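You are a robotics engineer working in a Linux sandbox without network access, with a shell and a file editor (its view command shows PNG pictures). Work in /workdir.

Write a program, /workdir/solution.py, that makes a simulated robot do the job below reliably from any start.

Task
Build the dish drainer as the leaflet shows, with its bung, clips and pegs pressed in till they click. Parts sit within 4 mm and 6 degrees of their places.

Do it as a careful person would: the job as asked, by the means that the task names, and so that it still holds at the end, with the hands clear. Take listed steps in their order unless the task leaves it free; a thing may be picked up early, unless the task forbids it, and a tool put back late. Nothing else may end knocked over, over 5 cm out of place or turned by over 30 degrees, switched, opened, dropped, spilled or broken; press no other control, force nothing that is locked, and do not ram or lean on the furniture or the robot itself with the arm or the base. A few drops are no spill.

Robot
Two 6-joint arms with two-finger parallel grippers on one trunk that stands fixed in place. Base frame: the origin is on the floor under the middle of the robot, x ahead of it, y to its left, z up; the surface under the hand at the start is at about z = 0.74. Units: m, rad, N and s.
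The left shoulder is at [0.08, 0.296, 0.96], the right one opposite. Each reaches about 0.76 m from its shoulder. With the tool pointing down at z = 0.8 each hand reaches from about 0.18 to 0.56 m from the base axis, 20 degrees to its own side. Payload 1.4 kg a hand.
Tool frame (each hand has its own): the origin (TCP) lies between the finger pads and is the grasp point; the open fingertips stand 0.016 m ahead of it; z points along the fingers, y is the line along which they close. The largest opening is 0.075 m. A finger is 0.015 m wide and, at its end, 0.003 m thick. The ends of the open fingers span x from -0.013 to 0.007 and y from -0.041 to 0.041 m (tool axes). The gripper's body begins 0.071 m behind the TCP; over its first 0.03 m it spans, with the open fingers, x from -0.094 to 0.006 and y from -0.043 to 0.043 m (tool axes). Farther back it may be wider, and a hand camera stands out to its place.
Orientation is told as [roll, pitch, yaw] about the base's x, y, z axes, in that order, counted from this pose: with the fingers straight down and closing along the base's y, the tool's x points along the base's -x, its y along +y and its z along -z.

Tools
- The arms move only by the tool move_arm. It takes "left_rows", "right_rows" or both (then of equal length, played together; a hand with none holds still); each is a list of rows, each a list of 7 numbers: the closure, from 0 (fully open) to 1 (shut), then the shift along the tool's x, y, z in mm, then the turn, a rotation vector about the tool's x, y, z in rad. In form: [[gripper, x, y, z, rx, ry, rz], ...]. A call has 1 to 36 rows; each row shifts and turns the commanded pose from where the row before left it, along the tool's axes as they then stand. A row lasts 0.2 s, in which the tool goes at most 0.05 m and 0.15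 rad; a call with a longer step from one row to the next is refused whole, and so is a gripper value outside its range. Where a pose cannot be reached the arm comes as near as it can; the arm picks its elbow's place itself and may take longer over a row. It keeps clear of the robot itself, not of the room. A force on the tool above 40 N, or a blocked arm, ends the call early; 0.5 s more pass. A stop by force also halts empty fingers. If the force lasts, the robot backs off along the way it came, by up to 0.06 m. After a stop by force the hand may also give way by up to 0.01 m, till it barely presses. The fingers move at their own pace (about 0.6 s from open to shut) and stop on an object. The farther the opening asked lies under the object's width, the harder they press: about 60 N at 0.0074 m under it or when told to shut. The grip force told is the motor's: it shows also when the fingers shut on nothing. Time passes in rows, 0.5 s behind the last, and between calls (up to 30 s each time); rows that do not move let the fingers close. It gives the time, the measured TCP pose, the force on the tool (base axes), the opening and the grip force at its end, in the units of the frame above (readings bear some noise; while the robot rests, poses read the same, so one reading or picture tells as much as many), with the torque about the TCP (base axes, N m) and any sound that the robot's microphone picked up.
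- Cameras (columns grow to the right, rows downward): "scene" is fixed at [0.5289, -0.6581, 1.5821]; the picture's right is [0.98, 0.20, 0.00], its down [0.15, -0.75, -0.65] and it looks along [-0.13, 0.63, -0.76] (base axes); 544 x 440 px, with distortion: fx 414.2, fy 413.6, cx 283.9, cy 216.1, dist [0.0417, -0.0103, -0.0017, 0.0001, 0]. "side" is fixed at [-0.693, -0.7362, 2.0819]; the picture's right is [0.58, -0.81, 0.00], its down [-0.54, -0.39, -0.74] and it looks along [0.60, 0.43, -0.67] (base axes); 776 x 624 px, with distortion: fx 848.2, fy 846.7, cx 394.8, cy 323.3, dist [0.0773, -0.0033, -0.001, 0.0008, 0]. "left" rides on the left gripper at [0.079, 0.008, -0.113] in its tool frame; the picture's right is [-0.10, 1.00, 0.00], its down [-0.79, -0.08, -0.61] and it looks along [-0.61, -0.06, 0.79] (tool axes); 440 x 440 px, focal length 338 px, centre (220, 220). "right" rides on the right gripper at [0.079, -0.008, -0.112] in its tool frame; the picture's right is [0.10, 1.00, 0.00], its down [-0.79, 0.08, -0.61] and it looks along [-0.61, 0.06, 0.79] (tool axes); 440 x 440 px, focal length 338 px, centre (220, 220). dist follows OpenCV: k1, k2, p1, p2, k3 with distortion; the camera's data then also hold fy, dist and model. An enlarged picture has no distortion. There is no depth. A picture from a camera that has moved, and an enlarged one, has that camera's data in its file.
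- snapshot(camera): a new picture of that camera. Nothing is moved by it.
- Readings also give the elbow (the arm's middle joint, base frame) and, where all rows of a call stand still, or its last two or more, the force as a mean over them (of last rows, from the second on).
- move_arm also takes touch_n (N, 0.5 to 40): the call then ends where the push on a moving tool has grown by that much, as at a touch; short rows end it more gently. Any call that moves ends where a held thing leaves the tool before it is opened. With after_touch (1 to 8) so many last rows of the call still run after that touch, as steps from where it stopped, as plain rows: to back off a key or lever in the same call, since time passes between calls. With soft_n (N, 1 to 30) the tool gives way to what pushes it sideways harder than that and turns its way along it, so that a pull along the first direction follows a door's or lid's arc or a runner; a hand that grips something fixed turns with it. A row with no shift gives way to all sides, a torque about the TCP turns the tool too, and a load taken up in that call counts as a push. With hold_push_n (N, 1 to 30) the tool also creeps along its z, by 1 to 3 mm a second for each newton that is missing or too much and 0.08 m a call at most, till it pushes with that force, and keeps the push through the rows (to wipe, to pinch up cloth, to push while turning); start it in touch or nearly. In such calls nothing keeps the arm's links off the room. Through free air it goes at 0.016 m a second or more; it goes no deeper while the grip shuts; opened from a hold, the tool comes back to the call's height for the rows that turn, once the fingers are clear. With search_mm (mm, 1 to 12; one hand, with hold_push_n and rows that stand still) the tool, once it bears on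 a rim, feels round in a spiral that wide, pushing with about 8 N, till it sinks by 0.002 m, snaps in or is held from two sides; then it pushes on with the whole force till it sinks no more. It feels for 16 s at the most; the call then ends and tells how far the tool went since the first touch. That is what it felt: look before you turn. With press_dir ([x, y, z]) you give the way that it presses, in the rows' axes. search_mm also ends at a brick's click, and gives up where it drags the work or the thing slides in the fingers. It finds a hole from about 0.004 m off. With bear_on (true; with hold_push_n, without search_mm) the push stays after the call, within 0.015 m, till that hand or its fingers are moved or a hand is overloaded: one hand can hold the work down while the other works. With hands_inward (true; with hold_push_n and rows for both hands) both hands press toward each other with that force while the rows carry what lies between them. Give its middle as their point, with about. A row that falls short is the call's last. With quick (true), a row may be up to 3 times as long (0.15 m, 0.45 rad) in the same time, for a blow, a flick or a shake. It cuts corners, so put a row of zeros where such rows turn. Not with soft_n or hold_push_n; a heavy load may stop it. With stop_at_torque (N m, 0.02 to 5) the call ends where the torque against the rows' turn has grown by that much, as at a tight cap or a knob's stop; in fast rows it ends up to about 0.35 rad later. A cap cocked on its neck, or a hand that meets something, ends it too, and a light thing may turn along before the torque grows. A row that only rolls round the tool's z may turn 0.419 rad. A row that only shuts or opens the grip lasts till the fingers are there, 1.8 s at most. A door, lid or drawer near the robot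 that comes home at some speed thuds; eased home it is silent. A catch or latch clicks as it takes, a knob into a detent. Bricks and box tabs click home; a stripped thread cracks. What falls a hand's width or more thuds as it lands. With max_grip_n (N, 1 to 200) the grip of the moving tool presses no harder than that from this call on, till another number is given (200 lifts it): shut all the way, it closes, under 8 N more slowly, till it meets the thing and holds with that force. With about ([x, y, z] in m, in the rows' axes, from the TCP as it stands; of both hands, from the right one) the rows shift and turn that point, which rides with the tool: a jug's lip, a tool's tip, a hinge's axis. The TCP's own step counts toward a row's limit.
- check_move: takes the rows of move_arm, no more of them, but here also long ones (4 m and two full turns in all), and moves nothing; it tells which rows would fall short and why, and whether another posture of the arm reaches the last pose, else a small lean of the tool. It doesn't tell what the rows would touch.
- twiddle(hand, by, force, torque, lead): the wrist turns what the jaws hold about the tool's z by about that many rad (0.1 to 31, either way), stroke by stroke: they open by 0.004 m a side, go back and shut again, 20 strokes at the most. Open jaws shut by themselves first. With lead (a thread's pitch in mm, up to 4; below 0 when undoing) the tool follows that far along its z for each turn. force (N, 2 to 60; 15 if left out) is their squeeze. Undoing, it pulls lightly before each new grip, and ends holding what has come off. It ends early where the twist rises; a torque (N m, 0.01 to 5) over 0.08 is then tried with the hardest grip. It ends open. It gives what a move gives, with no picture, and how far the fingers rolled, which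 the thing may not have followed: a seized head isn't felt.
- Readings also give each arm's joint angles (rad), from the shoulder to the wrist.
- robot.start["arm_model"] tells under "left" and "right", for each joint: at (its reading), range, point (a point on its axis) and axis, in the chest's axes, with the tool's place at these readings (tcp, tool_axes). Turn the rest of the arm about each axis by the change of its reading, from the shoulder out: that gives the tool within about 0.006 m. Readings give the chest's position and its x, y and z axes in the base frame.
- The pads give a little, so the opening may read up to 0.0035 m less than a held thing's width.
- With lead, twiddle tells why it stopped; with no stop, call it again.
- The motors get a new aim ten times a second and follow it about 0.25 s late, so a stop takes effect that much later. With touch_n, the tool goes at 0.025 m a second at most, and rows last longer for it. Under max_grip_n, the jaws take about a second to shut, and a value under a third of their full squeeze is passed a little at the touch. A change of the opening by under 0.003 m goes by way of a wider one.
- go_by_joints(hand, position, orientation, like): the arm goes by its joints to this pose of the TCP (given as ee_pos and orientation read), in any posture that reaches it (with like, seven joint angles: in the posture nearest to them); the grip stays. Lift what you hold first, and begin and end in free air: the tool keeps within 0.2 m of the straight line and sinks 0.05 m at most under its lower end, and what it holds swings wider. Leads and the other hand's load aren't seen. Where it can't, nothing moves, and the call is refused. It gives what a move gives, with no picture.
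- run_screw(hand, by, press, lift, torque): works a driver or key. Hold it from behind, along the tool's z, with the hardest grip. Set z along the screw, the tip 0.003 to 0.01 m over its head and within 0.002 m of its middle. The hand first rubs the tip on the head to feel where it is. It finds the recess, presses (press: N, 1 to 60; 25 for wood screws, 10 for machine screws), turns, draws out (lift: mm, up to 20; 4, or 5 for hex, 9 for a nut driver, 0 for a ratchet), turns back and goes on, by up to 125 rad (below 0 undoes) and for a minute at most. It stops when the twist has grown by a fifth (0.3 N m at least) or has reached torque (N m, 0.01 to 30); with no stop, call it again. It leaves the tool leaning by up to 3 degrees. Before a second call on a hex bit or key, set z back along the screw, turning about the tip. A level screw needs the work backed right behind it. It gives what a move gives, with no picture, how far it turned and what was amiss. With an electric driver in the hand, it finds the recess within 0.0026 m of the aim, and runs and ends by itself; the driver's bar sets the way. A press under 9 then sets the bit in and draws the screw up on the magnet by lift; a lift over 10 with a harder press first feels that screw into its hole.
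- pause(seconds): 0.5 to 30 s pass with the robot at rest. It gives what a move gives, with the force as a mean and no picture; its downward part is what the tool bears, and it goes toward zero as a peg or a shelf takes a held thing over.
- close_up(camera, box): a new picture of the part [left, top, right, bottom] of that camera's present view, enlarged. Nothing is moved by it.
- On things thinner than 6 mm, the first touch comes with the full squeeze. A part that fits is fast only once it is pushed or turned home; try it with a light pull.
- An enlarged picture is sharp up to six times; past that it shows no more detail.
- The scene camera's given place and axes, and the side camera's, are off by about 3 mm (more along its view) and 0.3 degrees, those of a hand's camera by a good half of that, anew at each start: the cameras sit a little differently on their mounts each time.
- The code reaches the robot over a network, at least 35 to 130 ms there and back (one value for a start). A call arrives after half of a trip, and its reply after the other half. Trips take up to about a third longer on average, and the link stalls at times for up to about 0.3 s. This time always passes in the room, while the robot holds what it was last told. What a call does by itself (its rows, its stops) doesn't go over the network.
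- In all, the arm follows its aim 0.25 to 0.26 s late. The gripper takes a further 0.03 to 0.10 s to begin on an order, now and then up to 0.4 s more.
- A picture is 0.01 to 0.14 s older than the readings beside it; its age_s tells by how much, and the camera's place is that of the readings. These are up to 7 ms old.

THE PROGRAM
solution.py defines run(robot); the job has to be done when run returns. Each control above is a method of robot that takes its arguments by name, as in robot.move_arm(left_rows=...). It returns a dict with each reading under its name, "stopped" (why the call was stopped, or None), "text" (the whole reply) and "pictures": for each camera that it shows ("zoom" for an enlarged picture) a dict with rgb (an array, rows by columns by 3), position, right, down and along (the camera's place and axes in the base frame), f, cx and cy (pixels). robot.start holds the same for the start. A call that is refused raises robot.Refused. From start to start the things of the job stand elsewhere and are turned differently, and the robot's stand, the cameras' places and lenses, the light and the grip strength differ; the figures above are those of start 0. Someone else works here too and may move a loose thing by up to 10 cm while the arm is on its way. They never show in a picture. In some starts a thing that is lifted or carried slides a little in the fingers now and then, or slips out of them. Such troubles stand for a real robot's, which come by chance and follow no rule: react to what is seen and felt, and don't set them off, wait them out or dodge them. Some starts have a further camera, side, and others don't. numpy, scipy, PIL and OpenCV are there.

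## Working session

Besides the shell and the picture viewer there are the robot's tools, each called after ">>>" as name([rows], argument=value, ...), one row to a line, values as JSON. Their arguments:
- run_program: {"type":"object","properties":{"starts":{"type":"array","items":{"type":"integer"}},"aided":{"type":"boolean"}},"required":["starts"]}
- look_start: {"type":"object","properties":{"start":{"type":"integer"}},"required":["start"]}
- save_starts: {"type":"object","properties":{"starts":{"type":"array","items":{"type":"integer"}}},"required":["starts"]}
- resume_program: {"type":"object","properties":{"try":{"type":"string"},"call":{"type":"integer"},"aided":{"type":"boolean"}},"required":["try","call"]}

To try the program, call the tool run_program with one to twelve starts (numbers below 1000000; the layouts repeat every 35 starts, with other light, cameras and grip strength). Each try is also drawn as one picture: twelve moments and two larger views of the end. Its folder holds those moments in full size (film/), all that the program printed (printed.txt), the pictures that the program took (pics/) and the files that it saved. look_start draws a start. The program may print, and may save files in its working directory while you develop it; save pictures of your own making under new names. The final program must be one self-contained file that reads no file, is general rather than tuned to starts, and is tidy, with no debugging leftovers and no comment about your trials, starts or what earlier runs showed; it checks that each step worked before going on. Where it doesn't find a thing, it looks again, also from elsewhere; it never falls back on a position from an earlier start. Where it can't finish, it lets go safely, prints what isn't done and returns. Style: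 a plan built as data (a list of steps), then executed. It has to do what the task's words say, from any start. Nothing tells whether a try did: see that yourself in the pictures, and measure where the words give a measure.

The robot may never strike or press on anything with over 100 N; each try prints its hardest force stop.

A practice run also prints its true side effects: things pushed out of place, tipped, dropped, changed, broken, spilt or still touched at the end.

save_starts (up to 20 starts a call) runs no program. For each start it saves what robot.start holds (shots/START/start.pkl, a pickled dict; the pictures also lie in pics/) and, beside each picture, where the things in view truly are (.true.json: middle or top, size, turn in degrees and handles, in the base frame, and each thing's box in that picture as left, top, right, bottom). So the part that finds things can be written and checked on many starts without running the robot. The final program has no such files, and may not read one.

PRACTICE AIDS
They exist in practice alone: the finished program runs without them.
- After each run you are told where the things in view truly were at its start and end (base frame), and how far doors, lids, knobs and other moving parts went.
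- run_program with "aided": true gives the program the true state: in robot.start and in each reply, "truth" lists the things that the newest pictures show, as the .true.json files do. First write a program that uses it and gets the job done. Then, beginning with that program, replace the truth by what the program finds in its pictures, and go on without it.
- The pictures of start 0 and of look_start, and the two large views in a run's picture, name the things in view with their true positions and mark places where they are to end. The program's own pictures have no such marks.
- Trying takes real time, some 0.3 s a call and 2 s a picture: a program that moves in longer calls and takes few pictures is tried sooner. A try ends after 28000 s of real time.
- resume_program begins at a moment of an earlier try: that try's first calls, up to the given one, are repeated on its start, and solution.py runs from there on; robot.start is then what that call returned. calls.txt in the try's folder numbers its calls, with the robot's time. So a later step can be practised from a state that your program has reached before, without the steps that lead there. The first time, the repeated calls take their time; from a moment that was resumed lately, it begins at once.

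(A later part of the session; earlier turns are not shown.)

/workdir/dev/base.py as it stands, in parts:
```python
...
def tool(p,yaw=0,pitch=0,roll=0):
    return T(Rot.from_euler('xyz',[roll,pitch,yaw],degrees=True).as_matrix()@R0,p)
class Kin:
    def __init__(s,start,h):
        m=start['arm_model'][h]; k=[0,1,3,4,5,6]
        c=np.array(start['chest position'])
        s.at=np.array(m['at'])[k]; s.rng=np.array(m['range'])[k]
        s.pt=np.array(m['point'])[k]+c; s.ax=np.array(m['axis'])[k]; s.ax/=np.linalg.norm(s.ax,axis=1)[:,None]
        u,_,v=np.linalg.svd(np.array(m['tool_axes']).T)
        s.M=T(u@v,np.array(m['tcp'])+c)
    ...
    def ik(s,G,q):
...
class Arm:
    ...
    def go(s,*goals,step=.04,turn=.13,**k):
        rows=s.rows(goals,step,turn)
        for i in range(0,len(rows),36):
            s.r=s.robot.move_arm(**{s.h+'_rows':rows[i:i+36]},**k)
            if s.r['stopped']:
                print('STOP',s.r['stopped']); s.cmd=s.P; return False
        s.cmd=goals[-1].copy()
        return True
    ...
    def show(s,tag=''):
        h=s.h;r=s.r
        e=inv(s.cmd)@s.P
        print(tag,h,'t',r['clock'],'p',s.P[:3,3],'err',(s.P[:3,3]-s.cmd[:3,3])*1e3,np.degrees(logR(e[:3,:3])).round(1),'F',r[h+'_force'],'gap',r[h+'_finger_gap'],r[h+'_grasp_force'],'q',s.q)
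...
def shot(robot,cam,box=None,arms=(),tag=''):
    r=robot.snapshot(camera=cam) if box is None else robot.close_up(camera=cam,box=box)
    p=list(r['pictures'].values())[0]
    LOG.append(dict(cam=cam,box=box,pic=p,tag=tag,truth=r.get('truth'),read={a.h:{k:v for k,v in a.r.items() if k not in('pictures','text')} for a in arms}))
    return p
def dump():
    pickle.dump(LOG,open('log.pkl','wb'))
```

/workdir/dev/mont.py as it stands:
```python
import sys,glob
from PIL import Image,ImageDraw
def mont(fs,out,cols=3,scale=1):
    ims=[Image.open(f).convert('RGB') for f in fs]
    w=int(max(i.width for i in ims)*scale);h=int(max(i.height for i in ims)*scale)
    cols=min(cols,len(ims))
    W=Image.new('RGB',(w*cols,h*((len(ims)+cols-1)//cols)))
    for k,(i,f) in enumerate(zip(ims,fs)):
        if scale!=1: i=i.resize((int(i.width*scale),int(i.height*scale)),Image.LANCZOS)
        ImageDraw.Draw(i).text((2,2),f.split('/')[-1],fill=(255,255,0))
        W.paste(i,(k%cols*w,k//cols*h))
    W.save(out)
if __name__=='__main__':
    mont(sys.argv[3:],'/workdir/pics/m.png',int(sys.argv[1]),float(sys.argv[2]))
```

View /workdir/pics/m.png

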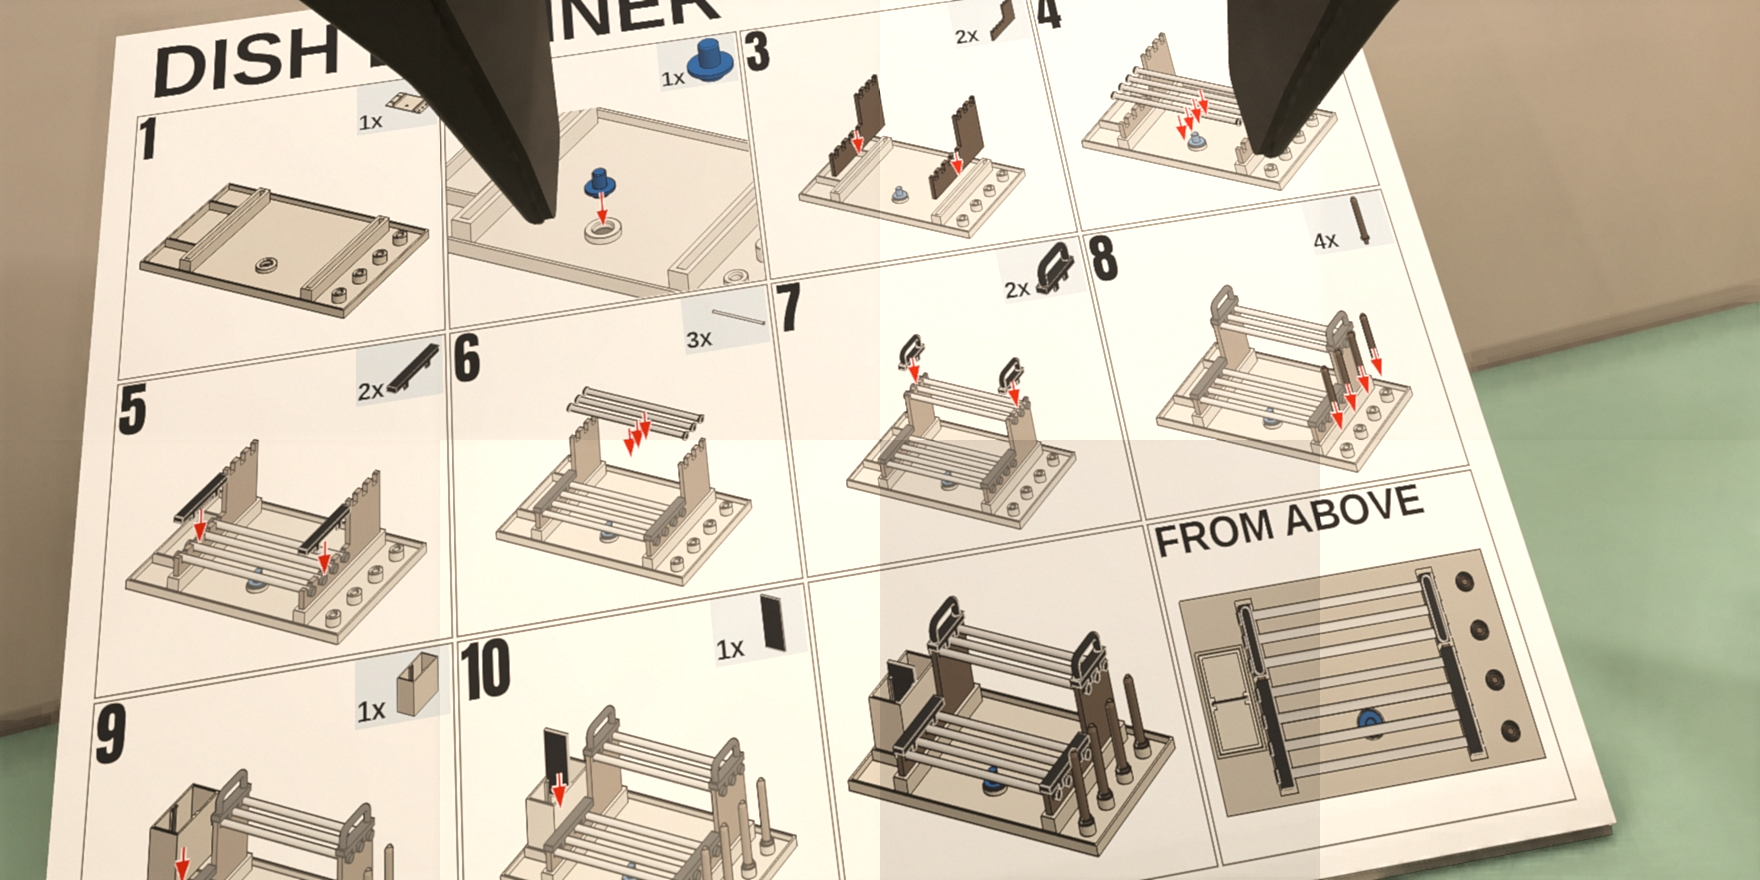

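```bash
cd /workdir; cat >> dev/base.py <<'E'
def proj(p,X):
    X=np.atleast_2d(X)-p['position']
    z=X@p['along']; x=X@p['right']/z; y=X@p['down']/z
    if 'dist' in p:
        k1,k2,p1,p2,k3=p['dist']; r=x*x+y*y; g=1+k1*r+k2*r*r+k3*r**3
        x,y=x*g+2*p1*x*y+p2*(r+2*x*x), y*g+p1*(r+2*y*y)+2*p2*x*y
    return np.c_[p['cx']+p['f']*x,p['cy']+p.get('fy',p['f'])*y]
def zoom_at(robot,cam,p,X,size,arms=(),tag=''):
    u=proj(p,X)[0]; z=(np.array(X)-p['position'])@p['along']; h=size/2/z*p['f']
    H,W=p['rgb'].shape[:2]; hx=h*W/H
    u=np.clip(u,[hx,h],[W-hx,H-h])
    return shot(robot,cam,[int(u[0]-hx),int(u[1]-h),int(u[0]+hx),int(u[1]+h)],arms,tag)
E
cat > solution.py <<'E'
import sys; sys.path.insert(0,'/workdir/dev')
from base import *
def view(robot,A,X,yaw,pitch,d,size,tag,up=0.04):
    G=tool([0,0,0],yaw,pitch)
    cam=np.array([.079,0,-.113]); ray=np.array([-.61,0,.79])+np.array([.79,0,.61])*.33; ray/=np.linalg.norm(ray)
    G[:3,3]=np.array(X)-G[:3,:3]@(cam+ray*d)
    q=A.kin.ik(G,A.q)
    if q is None: print('unreachable',tag); return
    H=A.cmd.copy();H[2,3]=max(H[2,3],.95);H2=G.copy();H2[2,3]=max(G[2,3],.95)
    A.go(H,H2,G); A.show(tag)
    p=shot(robot,A.h,None,[A],tag)
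    zoom_at(robot,A.h,p,X,size,[A],tag)
def run(robot):
    L=Arm(robot,'left');R=Arm(robot,'right')
    view(robot,L,[.328,.103,.765],-80,-10,.27,.12,'hclip')
    view(robot,L,[.328,.103,.765],0,-30,.27,.12,'hclip')
    view(robot,L,[.249,.167,.75],20,-20,.27,.14,'lclip')
    view(robot,L,[.249,.167,.75],-60,-20,.27,.14,'lclip')
    view(robot,L,[.46,.17,.75],-30,0,.27,.22,'tray')
    view(robot,L,[.45,.03,.75],-30,0,.27,.08,'tray')
    view(robot,L,[.40,.31,.76],0,-10,.27,.12,'rods')
    view(robot,L,[.40,.41,.76],0,0,.3,.3,'rods')
    L.go(tool([.25,.4,1.0]))
    view(robot,R,[.343,-.243,.80],0,25,.28,.14,'pot')
    view(robot,R,[.343,-.243,.80],60,25,.28,.14,'pot')
    view(robot,R,[.30,-.131,.752],30,-30,.26,.05,'bung')
    view(robot,R,[.47,-.08,.75],30,0,.28,.2,'tray')
    view(robot,R,[.53,-.32,.80],70,-20,.30,.22,'side')
    view(robot,R,[.50,-.42,.80],0,-20,.30,.15,'pegs')
    view(robot,R,[.366,-.37,.80],0,-10,.30,.15,'div')
    R.go(tool([.2,-.5,1.0]))
    for cam in('scene','side'):
        p=robot.start['pictures'][cam]
        for X,s in (([.48,.05,.75],.4),([.48,.17,.75],.2),([.48,-.07,.75],.2),([.53,-.3,.8],.2),([.5,-.4,.8],.2),([.35,-.3,.8],.2),([.29,.07,.75],.2),([.42,.41,.75],.35)):
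            zoom_at(robot,cam,p,X,s)
    dump()
E
```

```text
(no output)
```

>>> run_program(starts=[0], aided=true)

```text
start 0: the program ran to its end; ended at 36 s after 54 calls; force stops 0; side effects: none; picture: runs/006_start0/film.png
truly, at the start (base frame, m): rack side middle [0.535, -0.256, 0.808], turned -94.0 degrees; rack side middle [0.53, -0.321, 0.808], turned -94.0 degrees; rack rod middle [0.28, 0.392, 0.761], turned -81.0 degrees; rack rod middle [0.319, 0.398, 0.761], turned -81.0 degrees; rack rod middle [0.359, 0.404, 0.761], turned -81.0 degrees; rack rod middle [0.397, 0.41, 0.761], turned -81.0 degrees; rack rod middle [0.438, 0.416, 0.761], turned -81.0 degrees; rack rod middle [0.566, 0.386, 0.746], turned -91.0 degrees; rack rod middle [0.517, 0.428, 0.761], turned -81.0 degrees; cutlery pot middle [0.343, -0.243, 0.79], turned -28.0 degrees; pot divider middle [0.366, -0.37, 0.798], turned -94.0 degrees; drain bung middle [0.3, -0.131, 0.752], turned -123.0 degrees; long clip middle [0.249, 0.167, 0.749], turned 33.0 degrees; handle clip middle [0.328, 0.103, 0.765], turned 0.0 degrees; long clip middle [0.246, 0.001, 0.749], turned -12.0 degrees; handle clip middle [0.311, 0.016, 0.765], turned -3.0 degrees
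truly, at the end (base frame, m): rack side middle [0.535, -0.256, 0.808], turned -94.0 degrees; rack side middle [0.53, -0.321, 0.808], turned -94.0 degrees; rack rod middle [0.28, 0.392, 0.761], turned -81.0 degrees; rack rod middle [0.319, 0.398, 0.761], turned -81.0 degrees; rack rod middle [0.359, 0.404, 0.761], turned -81.0 degrees; rack rod middle [0.397, 0.41, 0.761], turned -81.0 degrees; rack rod middle [0.438, 0.416, 0.761], turned -81.0 degrees; rack rod middle [0.566, 0.386, 0.746], turned -91.0 degrees; rack rod middle [0.517, 0.428, 0.761], turned -81.0 degrees; cutlery pot middle [0.343, -0.243, 0.79], turned -28.0 degrees; pot divider middle [0.366, -0.37, 0.798], turned -94.0 degrees; drain bung middle [0.3, -0.131, 0.752], turned -123.0 degrees; long clip middle [0.249, 0.167, 0.749], turned 33.0 degrees; handle clip middle [0.328, 0.103, 0.765], turned 0.0 degrees; long clip middle [0.246, 0.001, 0.749], turned -12.0 degrees; handle clip middle [0.311, 0.016, 0.765], turned -3.0 degrees
hclip left t 3.4 p [0.3232 0.1375 0.9055] err [ 1.3065 -0.1316  2.8621] [-0.6  0.  -0.4] F [-0.9, 0.5, 1.3] gap 0.075 0.1 q [ 0.59   0.176  1.916  0.922  1.454 -0.791]
hclip left t 7.4 p [0.2476 0.1024 0.8853] err [-0.2799 -0.6     2.9901] [ 0.6 -0.3  0. ] F [0.7, -0.7, 1.3] gap 0.075 0.0 q [ 0.944 -0.127  2.351  0.581  1.984  0.871]
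lclip left t 9.6 p [0.1948 0.146  0.8828] err [ 0.8023 -0.9808  3.3596] [ 0.5 -0.3 -0.1] F [0.5, -0.8, 0.5] gap 0.075 0.1 q [ 0.927 -0.258  2.424  0.86   1.908  1.257]
lclip left t 13.3 p [0.2219 0.2165 0.8819] err [ 2.1661 -1.1904  2.4596] [-0.6 -0.2  0.1] F [-0.5, -1.7, 2.2] gap 0.075 0.2 q [ 0.431 -0.452  2.559  0.737  1.377 -0.588]
tray left t 16.1 p [0.4512 0.1734 0.894 ] err [ 0.4934 -1.9655  2.3466] [ 0.3 -0.6  0.6] F [0.9, -0.9, 1.5] gap 0.075 0.0 q [ 0.332  0.752  1.131  1.25   1.564 -0.202]
unreachable tray
rods left t 18.7 p [0.3658 0.3096 0.8996] err [ 0.9659 -0.4     1.9621] [-0.1 -0.3  0.6] F [0.8, 0.1, 0.8] gap 0.075 0.0 q [-0.028  0.175  1.944  0.843  1.567 -0.037]
rods left t 20.6 p [0.38   0.4095 0.9323] err [ 0.7012 -0.5     2.3518] [ 0.1 -0.5  0.1] F [-3.1, -1.3, -0.2] gap 0.075 0.1 q [-0.293  0.421  1.503  1.211  1.567 -0.295]
unreachable pot
unreachable pot
bung right t 25.0 p [ 0.2379 -0.1671  0.8649] err [0.7095 0.1631 2.0965] [-0.4 -0.2 -0. ] F [-0.3, -0.3, 2.8] gap 0.0748 0.0 q [ 0.667 -0.428  2.67   0.377  1.635  0.124]
tray right t 28.0 p [ 0.441  -0.0924  0.9504] err [-16.8285  -5.3728  49.315 ] [ 0.1 -2.7 -0.1] F [5.2, 3.5, 1.8] gap 0.0748 0.2 q [ 0.501  0.871  0.689  1.532  1.571 -0.024]
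side right t 29.0 p [ 0.4396 -0.0928  0.9507] err [-63.8666 300.0999  -1.9188] [ 7.9 16.9 39.2] F [-2.3, -0.8, -1.7] gap 0.0748 0.0 q [ 0.503  0.873  0.686  1.541  1.571 -0.024]
pegs right t 31.1 p [ 0.4006 -0.0786  0.9566] err [-21.8215 341.4      3.9812] [10.4 14.7  1.8] F [5.6, 4.6, 1.2] gap 0.0748 0.0 q [0.59  0.745 0.892 1.531 1.765 0.654]
div right t 32.3 p [ 0.3916 -0.0742  0.9563] err [ 75.4979 295.8     -7.4716] [10.4  5.1  2.5] F [3.9, 2.0, 2.1] gap 0.0748 0.1 q [0.611 0.73  0.92  1.531 1.765 0.674]
```

```bash
cd /workdir; ls runs/006_start0/pics/*.png | xargs -n1 basename | tr '\n' ' '; python3 dev/mont.py 4 1 $(ls runs/006_start0/pics/*zoom.png | head -8)
```

```text
000_left.png 000_right.png 000_scene.png 000_side.png 002_left.png 003_zoom.png 006_left.png 007_zoom.png 009_left.png 010_zoom.png 013_left.png 014_zoom.png 016_left.png 017_zoom.png 020_left.png 021_zoom.png 023_left.png 024_zoom.png 028_right.png 029_zoom.png 031_right.png 032_zoom.png 034_right.png 035_zoom.png 038_right.png 039_zoom.png 041_right.png 042_zoom.png 044_zoom.png 045_zoom.png 046_zoom.png 047_zoom.png 048_zoom.png 049_zoom.png 050_zoom.png 051_zoom.png 052_zoom.png 053_zoom.png 054_zoom.png 055_zoom.png 056_zoom.png 057_zoom.png 058_zoom.png 059_zoom.png 
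```

View /workdir/pics/m.png

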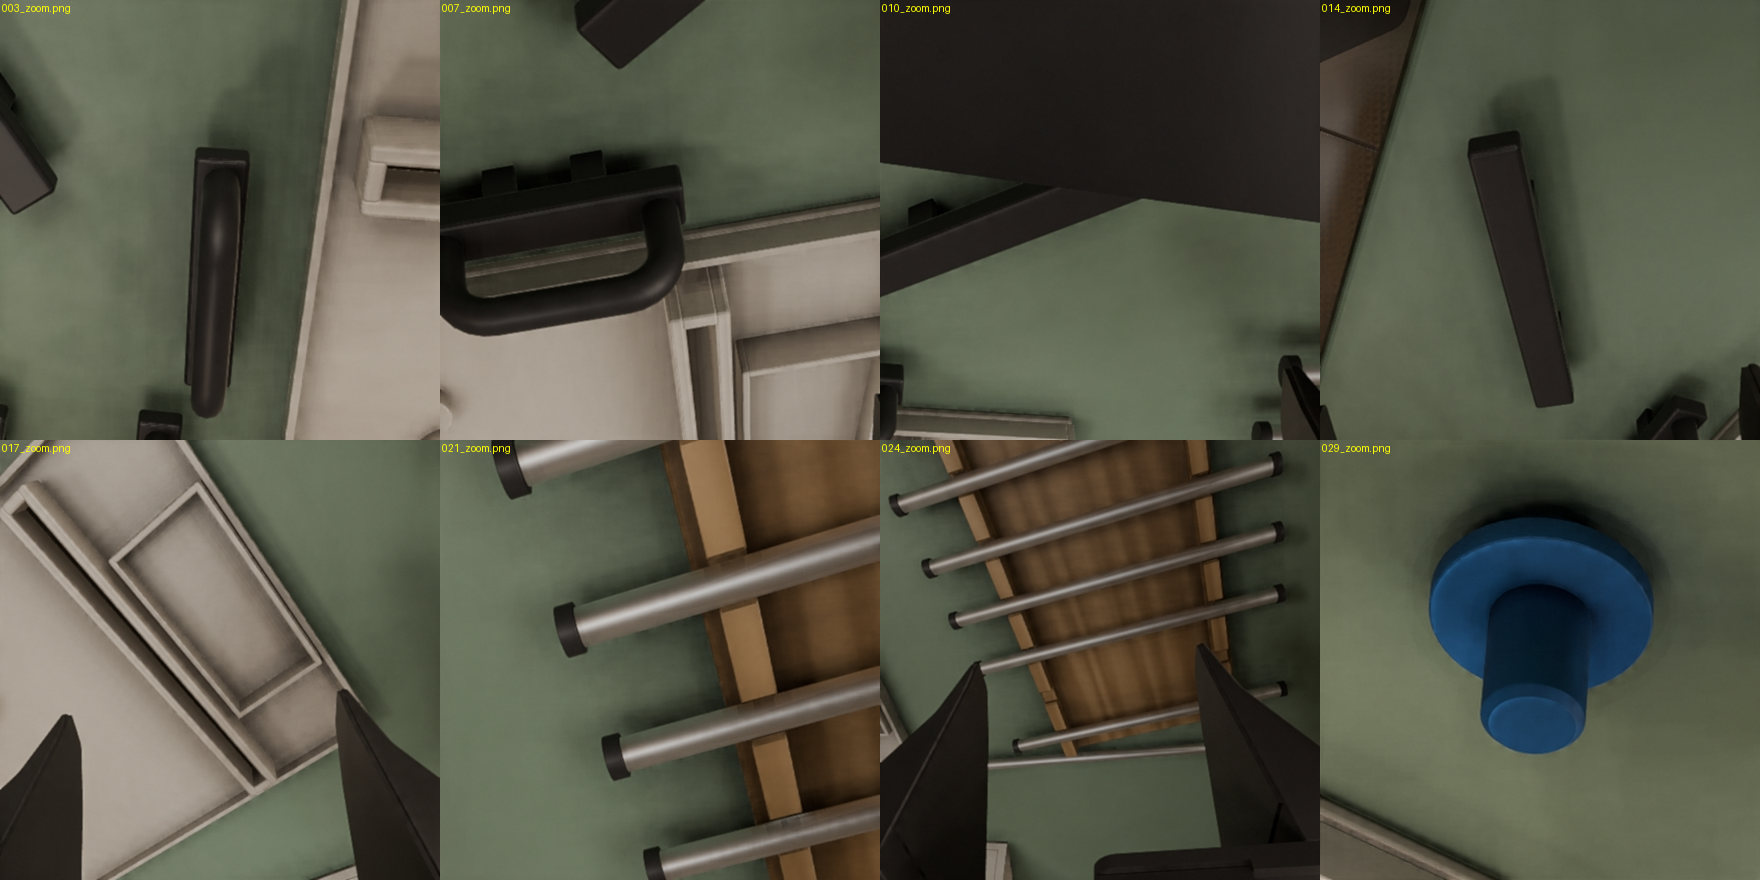

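```bash
cd /workdir; python3 dev/mont.py 3 1.1 runs/006_start0/pics/0{45,46,47,48,49,50}_zoom.png; cp pics/m.png pics/m0.png;  python3 dev/mont.py 2 1 runs/006_start0/pics/0{53,55,56,58}_zoom.png
```

```text
(no output)
```

View /workdir/pics/m0.png

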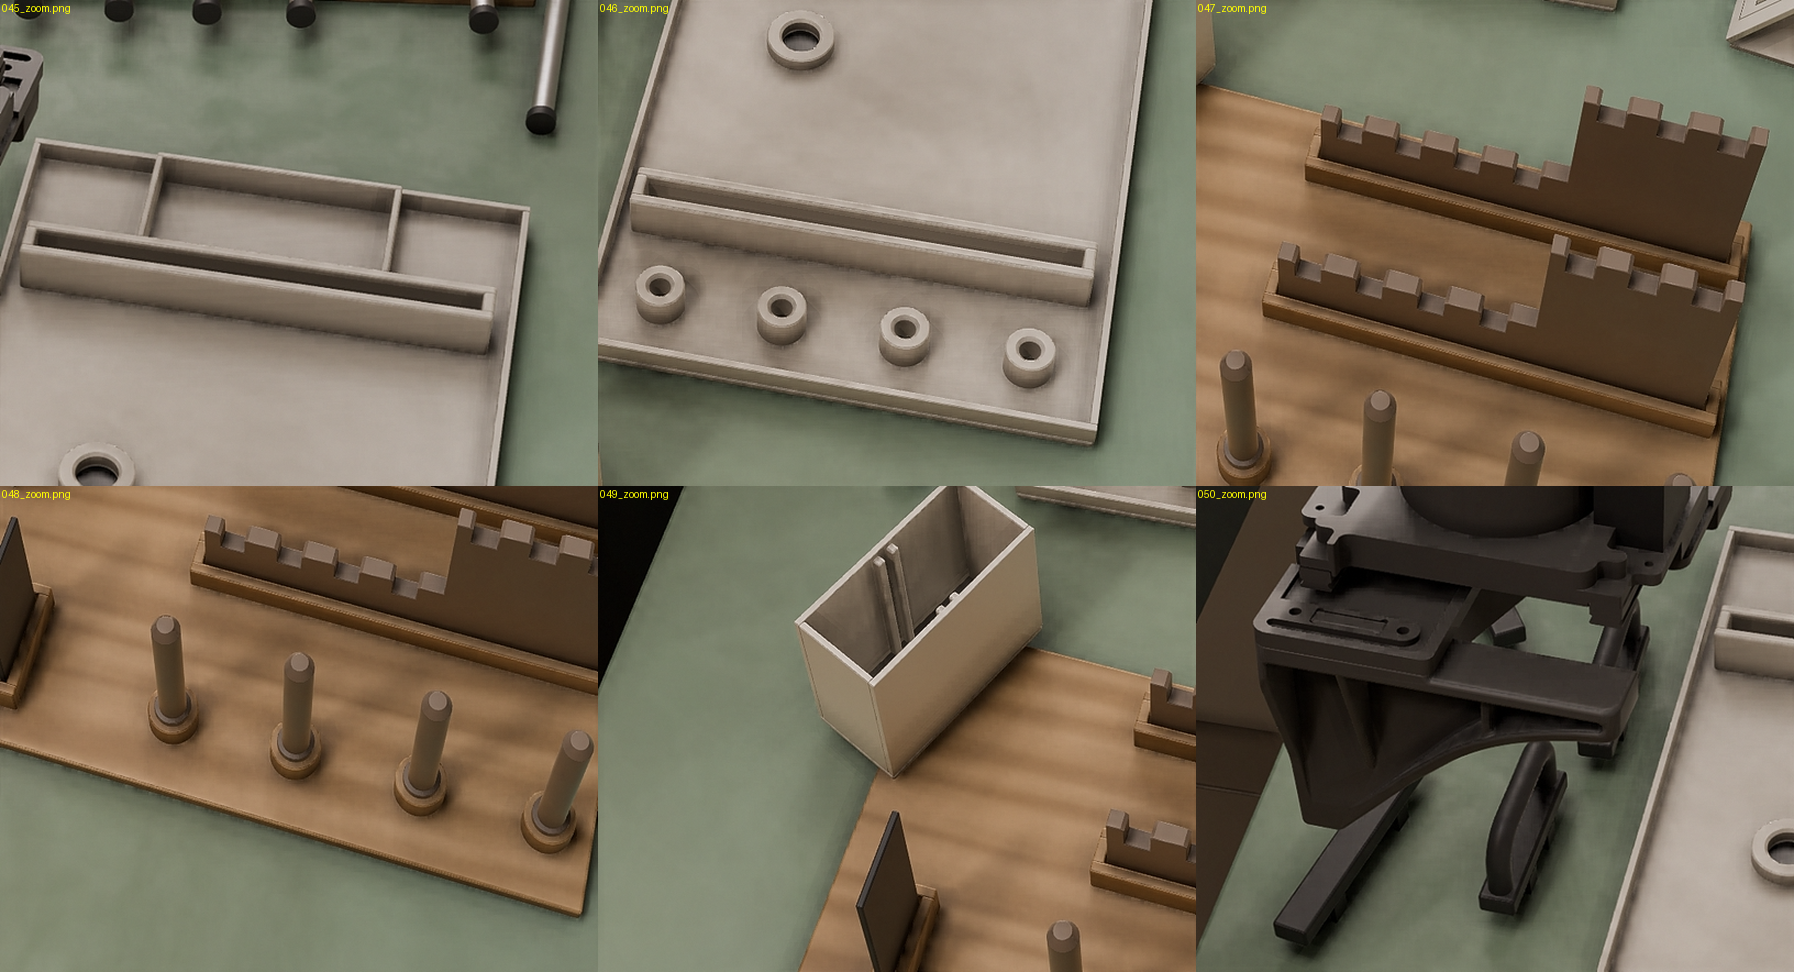

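View /workdir/pics/m.png

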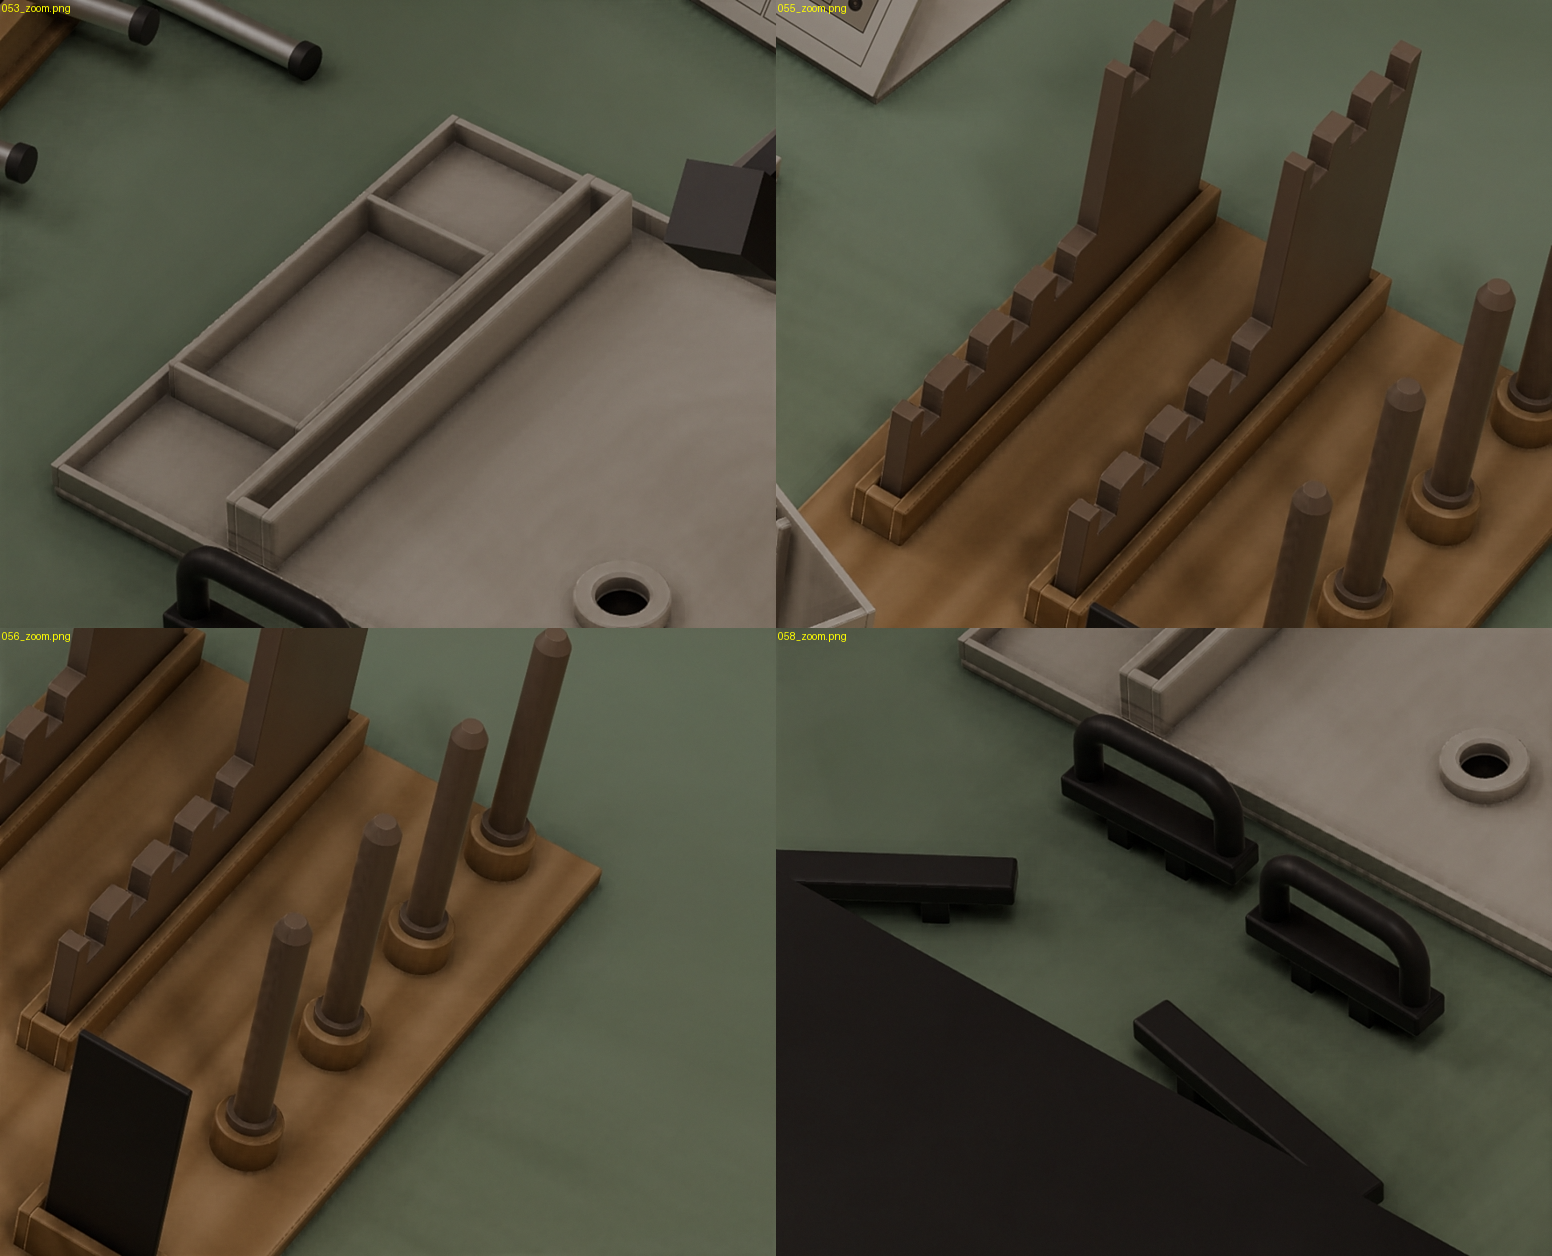

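```bash
cd /workdir; cat >> dev/base.py <<'E'
def loadpic(path):
    import json
    from PIL import Image
    p={k:(np.array(v) if isinstance(v,list) else v) for k,v in json.load(open(path+'.json')).items()}
    p['rgb']=np.array(Image.open(path+'.png').convert('RGB')); return p
def ray(p,u):
    return p['along']+p['right']*(u[0]-p['cx'])/p['f']+p['down']*(u[1]-p['cy'])/p['f']
def onz(p,u,z):
    d=ray(p,u); return p['position']+d*(z-p['position'][2])/d[2]
def above(p,u,X):
    "height of the pixel u that lies straight over X"
    d=ray(p,u); t=(X[:2]-p['position'][:2])@d[:2]/(d[:2]@d[:2]); return p['position'][2]+t*d[2]
E
cat > /tmp/a.py <<'E'
import sys; sys.path.insert(0,'/workdir/dev')
from base import *
D='runs/006_start0/pics/'
def P(n,ox,oy,s):
    p=loadpic(D+n); return p,(lambda x,y:((x-ox)/s,(y-oy)/s))
a,ua=P('045_zoom',0,0,1.1); b,ub=P('046_zoom',598,0,1.1)
c0=onz(b,ub(1095,443),.74); zr=above(b,ub(1098,428),c0); print('rim',zr)
c1=onz(a,ua(38,141),zr); c2=onz(a,ua(529,209),zr); c3=onz(b,ub(1098,428),zr)
ex=(c2-c1); print('W',np.linalg.norm(ex),'L',np.linalg.norm(c2-c3)); ex/=np.linalg.norm(ex); ey=np.cross([0,0,1],ex); o=(c1+c3)/2; o[2]=.74
print(o,np.degrees(np.arctan2(ex[1],ex[0])))
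L=lambda X:(np.array([(X-o)@ex,(X-o)@ey,X[2]-.74])*1e3).round(1)
f=onz(b,ub(1089,305),.744); zs=above(b,ub(1093,273),f); print(zs)
for u in [(28,226),(494,290),(21,249),(492,315),(36,232),(482,308)]: print('slotL',L(onz(a,ua(*u),zs)))
for u in [(638,170),(1096,245),(630,198),(1093,273),(649,178),(1083,266)]: print('slotR',L(onz(b,ub(*u),zs)))
for u in [(660,285),(782,306),(904,327),(1030,349),(636,285),(685,285),(646,285),(674,285)]: print('sock',L(onz(b,ub(*u),.758)))
for u in [(801,36),(768,36),(834,36),(781,36),(820,36)]: print('bung',L(onz(b,ub(*u),.75)))
for u in [(159,154),(401,186)]: print('pock',L(onz(a,ua(*u),zr+.002)))
# holder
a,ua=P('047_zoom',1196,0,1.1); b,ub=P('048_zoom',0,486,1.1); c,uc=P('049_zoom',598,486,1.1)
o=np.array([.53,-.321,.74]); t=np.radians(-4); ex=np.array([np.cos(t),np.sin(t),0]); ey=np.cross([0,0,1],ex)
def ony(p,u,y):
    d=ray(p,u); return p['position']+d*(y-(p['position']-o)@ey)/(d@ey)
for u in [(1280,256),(1295,259),(1297,281),(1323,287),(1328,267),(1352,272),(1386,283),(1448,301),(1510,320),(1537,326),(1550,251),(1565,254),(1569,276),(1601,263),(1665,278),(1727,296),(1742,298),(1708,408)]: print('side',L(ony(a,ua(*u),-.004)))
for u in [(1263,318),(1710,437)]: print('hs',L(onz(a,ua(*u),.748)))
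for u in [(166,623),(299,661),(437,700),(579,740)]: print('pegtop',L(onz(b,ub(*u),.848)))
for u in [(173,742),(296,779),(420,815),(550,853)]: print('pegfoot',L(onz(b,ub(*u),.748)))
for u in [(581,916),(0,742)]: print('board',L(onz(b,ub(*u),.74)))
print(L(onz(a,ua(1752,226),.748)), L(onz(a,ua(1196,84),.748)))
print('div',L(np.array([.366,-.37,.798])))
E
python3 /tmp/a.py
```

```text
rim 0.7512783980757328
W 0.20876374760543065 L 0.34992991697334597
[0.4642 0.0333 0.74  ] 0.18538402694177042
0.7666319782048566
slotL [-94.8 108.9  26.6]
slotL [ 94.5 110.2  26.6]
slotL [-95.   95.5  26.6]
slotL [95.  96.4 26.6]
slotL [-91.  106.2  26.6]
slotL [90.7 99.4 26.6]
slotR [-97.2 -98.9  26.6]
slotR [ 93.2 -99.4  26.6]
slotR [ -97.2 -113.6   26.6]
slotR [  93.5 -113.3   26.6]
slotR [ -91.8 -102.    26.6]
slotR [  89.2 -110.7   26.6]
sock [ -77.3 -147.5   18. ]
sock [ -27.  -147.8   18. ]
sock [  22.6 -148.    18. ]
sock [  73.1 -148.4   18. ]
sock [ -86.8 -149.4   18. ]
sock [ -67.3 -145.5   18. ]
sock [ -82.8 -148.6   18. ]
sock [ -71.7 -146.4   18. ]
bung [-46.   -0.3  10. ]
bung [-60.4  -3.1  10. ]
bung [-31.7   2.6  10. ]
bung [-54.7  -2.   10. ]
bung [-37.8   1.4  10. ]
pock [-51.4 175.1  13.3]
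pock [ 51.3 176.   13.3]
side [-87.8  -4.   53.3]
side [-81.3  -4.   54.3]
side [-80.7  -4.   32.7]
side [-69.3  -4.   33.6]
side [-67.2  -4.   55. ]
side [-57.   -4.   56.4]
side [-42.6  -4.   54.4]
side [-16.4  -4.   53. ]
side [ 9.6 -4.  50.5]
side [20.6 -4.  51.7]
side [ 19.7  -4.  122.7]
side [ 25.4  -4.  123.5]
side [ 28.6  -4.  105.5]
side [ 39.1  -4.  123.8]
side [ 63.2  -4.  125.1]
side [ 86.6  -4.  123.4]
side [ 91.9  -4.  125. ]
side [95.5 -4.  15.6]
hs [-93.3 -13.7   8. ]
hs [ 98.7 -12.6   8. ]
pegtop [-84.7 -69.7 108. ]
pegtop [-29.4 -70.2 108. ]
pegtop [ 26.4 -70.6 108. ]
pegtop [ 82.2 -70.9 108. ]
pegfoot [-80.8 -83.2   8. ]
pegfoot [-25.  -83.8   8. ]
pegfoot [ 29.8 -84.    8. ]
pegfoot [ 85.8 -84.2   8. ]
board [ 103.  -102.8    0. ]
board [-155.4 -101.2    0. ]
[103.   84.4   8. ] [-155.3   85.2    8. ]
div [-160.2  -60.3   58. ]
```

```bash
mkdir -p /workdir/src; cd /workdir; cat > src/a_math.py <<'E'
import itertools

import cv2
import numpy as np
from scipy.spatial import ConvexHull
from scipy.spatial.transform import Rotation

MM = 1e-3
DEG = np.pi / 180
X, Y, Z = np.eye(3)
HANDS = ("left", "right")
FINGERS_DOWN = np.diag([-1.0, 1.0, -1.0])


# ---------------------------------------------------------------- poses

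def unit(v):
    return v / np.maximum(np.linalg.norm(v, axis=-1, keepdims=True), 1e-12)


def rot(vector):
    return Rotation.from_rotvec(vector).as_matrix()


def rotvec(matrix):
    return Rotation.from_matrix(matrix).as_rotvec()


def pose(place=(0, 0, 0), turn=np.eye(3)):
    """A 4 x 4 pose, or a stack of them."""
    place, turn = np.asarray(place, float), np.asarray(turn, float)
    out = np.zeros(np.broadcast_shapes(place.shape[:-1], turn.shape[:-2]) + (4, 4))
    out[..., :3, :3], out[..., :3, 3], out[..., 3, 3] = turn, place, 1
    return out


def at_mm(x, y, z):
    return pose(np.array([x, y, z]) * MM)


def inverse(p):
    back = np.swapaxes(p[..., :3, :3], -1, -2)
    return pose(-(back @ p[..., :3, 3:])[..., 0], back)


def apply(p, points):
    return points @ np.swapaxes(p[..., :3, :3], -1, -2) + p[..., None, :3, 3]


def shifted(p, step):
    return pose(p[..., :3, 3] + step, p[..., :3, :3])


def nudged(p, twist):
    """The pose after a small shift and turn given in its own axes."""
    return p @ pose(twist[:3], rot(twist[3:]))


def difference(a, b):
    """The twist in a's axes that takes a to b."""
    d = inverse(a) @ b
    return np.r_[d[:3, 3], rotvec(d[:3, :3])]


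def blend(a, b, share):
    return nudged(a, difference(a, b) * share)


def carry_twist(p):
    """Maps a twist in the axes of pose p to one in the axes of p's parent."""
    out = np.zeros((6, 6))
    out[:3, :3] = out[3:, 3:] = p[:3, :3]
    out[:3, 3:] = np.cross(p[:3, 3], p[:3, :3].T).T
    return out


def spread(shift_mm, turn_deg):
    """A twist covariance from standard deviations."""
    return np.diag(np.r_[np.ones(3) * shift_mm * MM, np.ones(3) * turn_deg * DEG] ** 2)


def heading(p):
    return np.arctan2(p[1, 0], p[0, 0])


# ---------------------------------------------------------------- arm kinematics

class Kinematics:
    """Six joints: a swivel, three parallel pitch joints, a wrist swing and a roll."""

    JOINTS = [0, 1, 3, 4, 5, 6]

    def __init__(self, model, chest):
        self.zero = np.array(model["at"])[self.JOINTS]
        self.limits = np.array(model["range"])[self.JOINTS]
        self.points = apply(chest, np.array(model["point"])[self.JOINTS])
        self.axes = unit(np.array(model["axis"])[self.JOINTS] @ chest[:3, :3].T)
        self.tool = chest @ pose(model["tcp"], rot(rotvec(np.array(model["tool_axes"]).T)))
        self.base = self.points[0]
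        self.signs = np.sign([self.axes[0] @ Z, self.axes[4] @ np.cross(self.tool[:3, 2], self.axes[1]),
                              self.axes[5] @ self.tool[:3, 2]])
        self.wrist = self.points[5] + self.axes[5] * ((self.points[4] - self.points[5]) @ self.axes[5])
        self.wrist_in_tool = apply(inverse(self.tool), self.wrist[None])[0]
        radial = np.cross(self.axes[1], Z)
        self.flat = [(p - self.base) @ (radial + 1j * Z) for p in (*self.points[1:4], self.wrist)]
        self.angles0 = self._angles(self.tool)[0]

    def _angles(self, tool):
        """Swivel, summed pitch, swing and roll of tool poses, and the wrist in the arm's plane."""
        wrist = tool[..., :3, :3] @ self.wrist_in_tool + tool[..., :3, 3] - self.base
        radial = unit(wrist * [1, 1, 0])
        across = np.cross(Z, radial)
        along, tool_x, tool_y = tool[..., :3, 2], tool[..., :3, 0], tool[..., :3, 1]
        swing_axis = unit(np.cross(along, across))

        def dot(a, b):
            return (a * b).sum(-1)

        angles = np.stack([np.arctan2(radial[..., 1], radial[..., 0]),
                           np.arctan2(-swing_axis[..., 2], dot(swing_axis, radial)),
                           np.arcsin(np.clip(dot(along, across), -1, 1)),
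                           np.arctan2(dot(swing_axis, tool_y), -dot(swing_axis, tool_x))], -1)
        return angles, dot(wrist, radial) + 1j * wrist[..., 2]

    def solve(self, tool):
        """Joint angles for tool poses, and how far (rad) they stay from their limits; negative if unreachable."""
        angles, wrist = self._angles(tool)
        swivel, pitch, swing, roll = np.moveaxis(angles - self.angles0, -1, 0)
        shoulder, elbow, knuckle, wrist0 = self.flat
        reach = wrist - (wrist0 - knuckle) * np.exp(-1j * pitch) - shoulder
        upper, fore = elbow - shoulder, knuckle - elbow
        cosine = (abs(reach) ** 2 - abs(upper) ** 2 - abs(fore) ** 2) / (2 * abs(upper) * abs(fore))
        bend = np.arccos(np.clip(cosine, -1, 1))
        second = bend + np.angle(fore / upper)
        first = -np.angle(reach / (upper + fore * np.exp(-1j * second)))
        q = self.zero + np.stack([self.signs[0] * swivel, first, second, pitch - first - second,
                                  self.signs[1] * swing, self.signs[2] * roll], -1)
        room = np.minimum(q - self.limits[:, 0], self.limits[:, 1] - q).min(-1)
        return q, np.where(abs(cosine) < 1, np.minimum(room, bend - 0.3), -1.0)

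    def links(self, q):
        """How each link has moved from the model's own posture."""
        q, out = np.asarray(q, float), []
        for i in range(6):
            turn = rot((q[..., i] - self.zero[i])[..., None] * self.axes[i])
            step = pose(self.points[i] - turn @ self.points[i], turn)
            out.append(out[-1] @ step if out else step)
        return out

    def forward(self, q):
        return self.links(q)[-1] @ self.tool

    def skeleton(self, q):
        """Shoulder, elbow, last pitch joint and wrist."""
        links = self.links(q)
        spots = zip(links[1:5], (*self.points[1:4], self.wrist))
        return np.stack([link[..., :3, :3] @ p + link[..., :3, 3] for link, p in spots], -2)

    def jacobian(self, q):
        """Twist in tool axes for each joint."""
        links = self.links(q)
        back = inverse(links[-1] @ self.tool)
        columns = []
        for link, point, axis in zip(links, self.points, self.axes):
            seen = back @ link
            turned = seen[:3, :3] @ axis
            columns.append(np.r_[np.cross(apply(seen, point[None])[0], turned), turned])
        return np.array(columns).T

E
cat > dev/lib.py <<'E'
import glob,pickle,sys,time,json,os
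_src=os.environ.get('SRC','/workdir/src')
for _f in sorted(glob.glob(_src+'/*.py')):
    exec(compile(open(_f).read(),_f,'exec'),globals())
np.set_printoptions(precision=4,suppress=True,linewidth=170)
E
cat > /tmp/a.py <<'E'
import sys; sys.path.insert(0,'/workdir/dev')
from lib import *
s=pickle.load(open('shots/0/start.pkl','rb'))
for h in HANDS:
    k=Kinematics(s['arm_model'][h],pose(s['chest position']))
    q=k.zero+np.random.uniform(-.6,.6,(1000,6))
    q2,room=k.solve(k.forward(q)); print(np.abs(q2-q)[room>0].max(0),(room>0).mean(),k.wrist_in_tool,k.flat,k.signs)
    J=k.jacobian(q[0]); d=np.random.randn(6)*1e-4; print(J@d*1e4,difference(k.forward(q[0]),k.forward(q[0]+d))*1e4)
    p=s['pictures'][h]
    C=pose(p['position'],np.c_[p['right'],p['down'],p['along']])
    print(inverse(k.tool)@C)
E
python3 /tmp/a.py
```

```text
[0.0001 0.     0.     0.     0.0001 0.0001] 0.603 [-0.044  -0.     -0.1663] [np.complex128(0.020024199487298035+0.04090000000000005j), np.complex128(0.05310969211741896+0.30280000000000007j), np.complex128(0.30475263000491126+0.3205000000000001j), np.complex128(0.3055038744131984+0.24643498921785267j)] [-1.  1. -1.]
[ 0.3098 -0.3747 -0.1571  0.3222 -0.314   2.6537] [ 0.3099 -0.3746 -0.1571  0.3222 -0.314   2.6537]
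[[-0.0978 -0.7866 -0.6096  0.079 ]
 [ 0.9952 -0.0771 -0.0602  0.0075]
 [ 0.0003 -0.6126  0.7903 -0.1133]
 [ 0.      0.      0.      1.    ]]
[0.0001 0.     0.     0.0001 0.0001 0.0001] 0.648 [-0.044   0.0001 -0.1662] [np.complex128(0.01994892022764432+0.04090000000000005j), np.complex128(0.04445952903996537+0.30379999999999996j), np.complex128(0.29672377371515596+0.30399999999999994j), np.complex128(0.2973020155482859+0.2299535996007881j)] [ 1. -1.  1.]
[-0.1187 -0.0687 -0.1184 -0.5274 -1.2853  0.3756] [-0.1187 -0.0687 -0.1184 -0.5274 -1.2853  0.3755]
[[ 0.0973 -0.787  -0.6093  0.0788]
 [ 0.9952  0.0774  0.059  -0.0077]
 [ 0.0008 -0.6122  0.7907 -0.1119]
 [ 0.      0.      0.      1.    ]]
```

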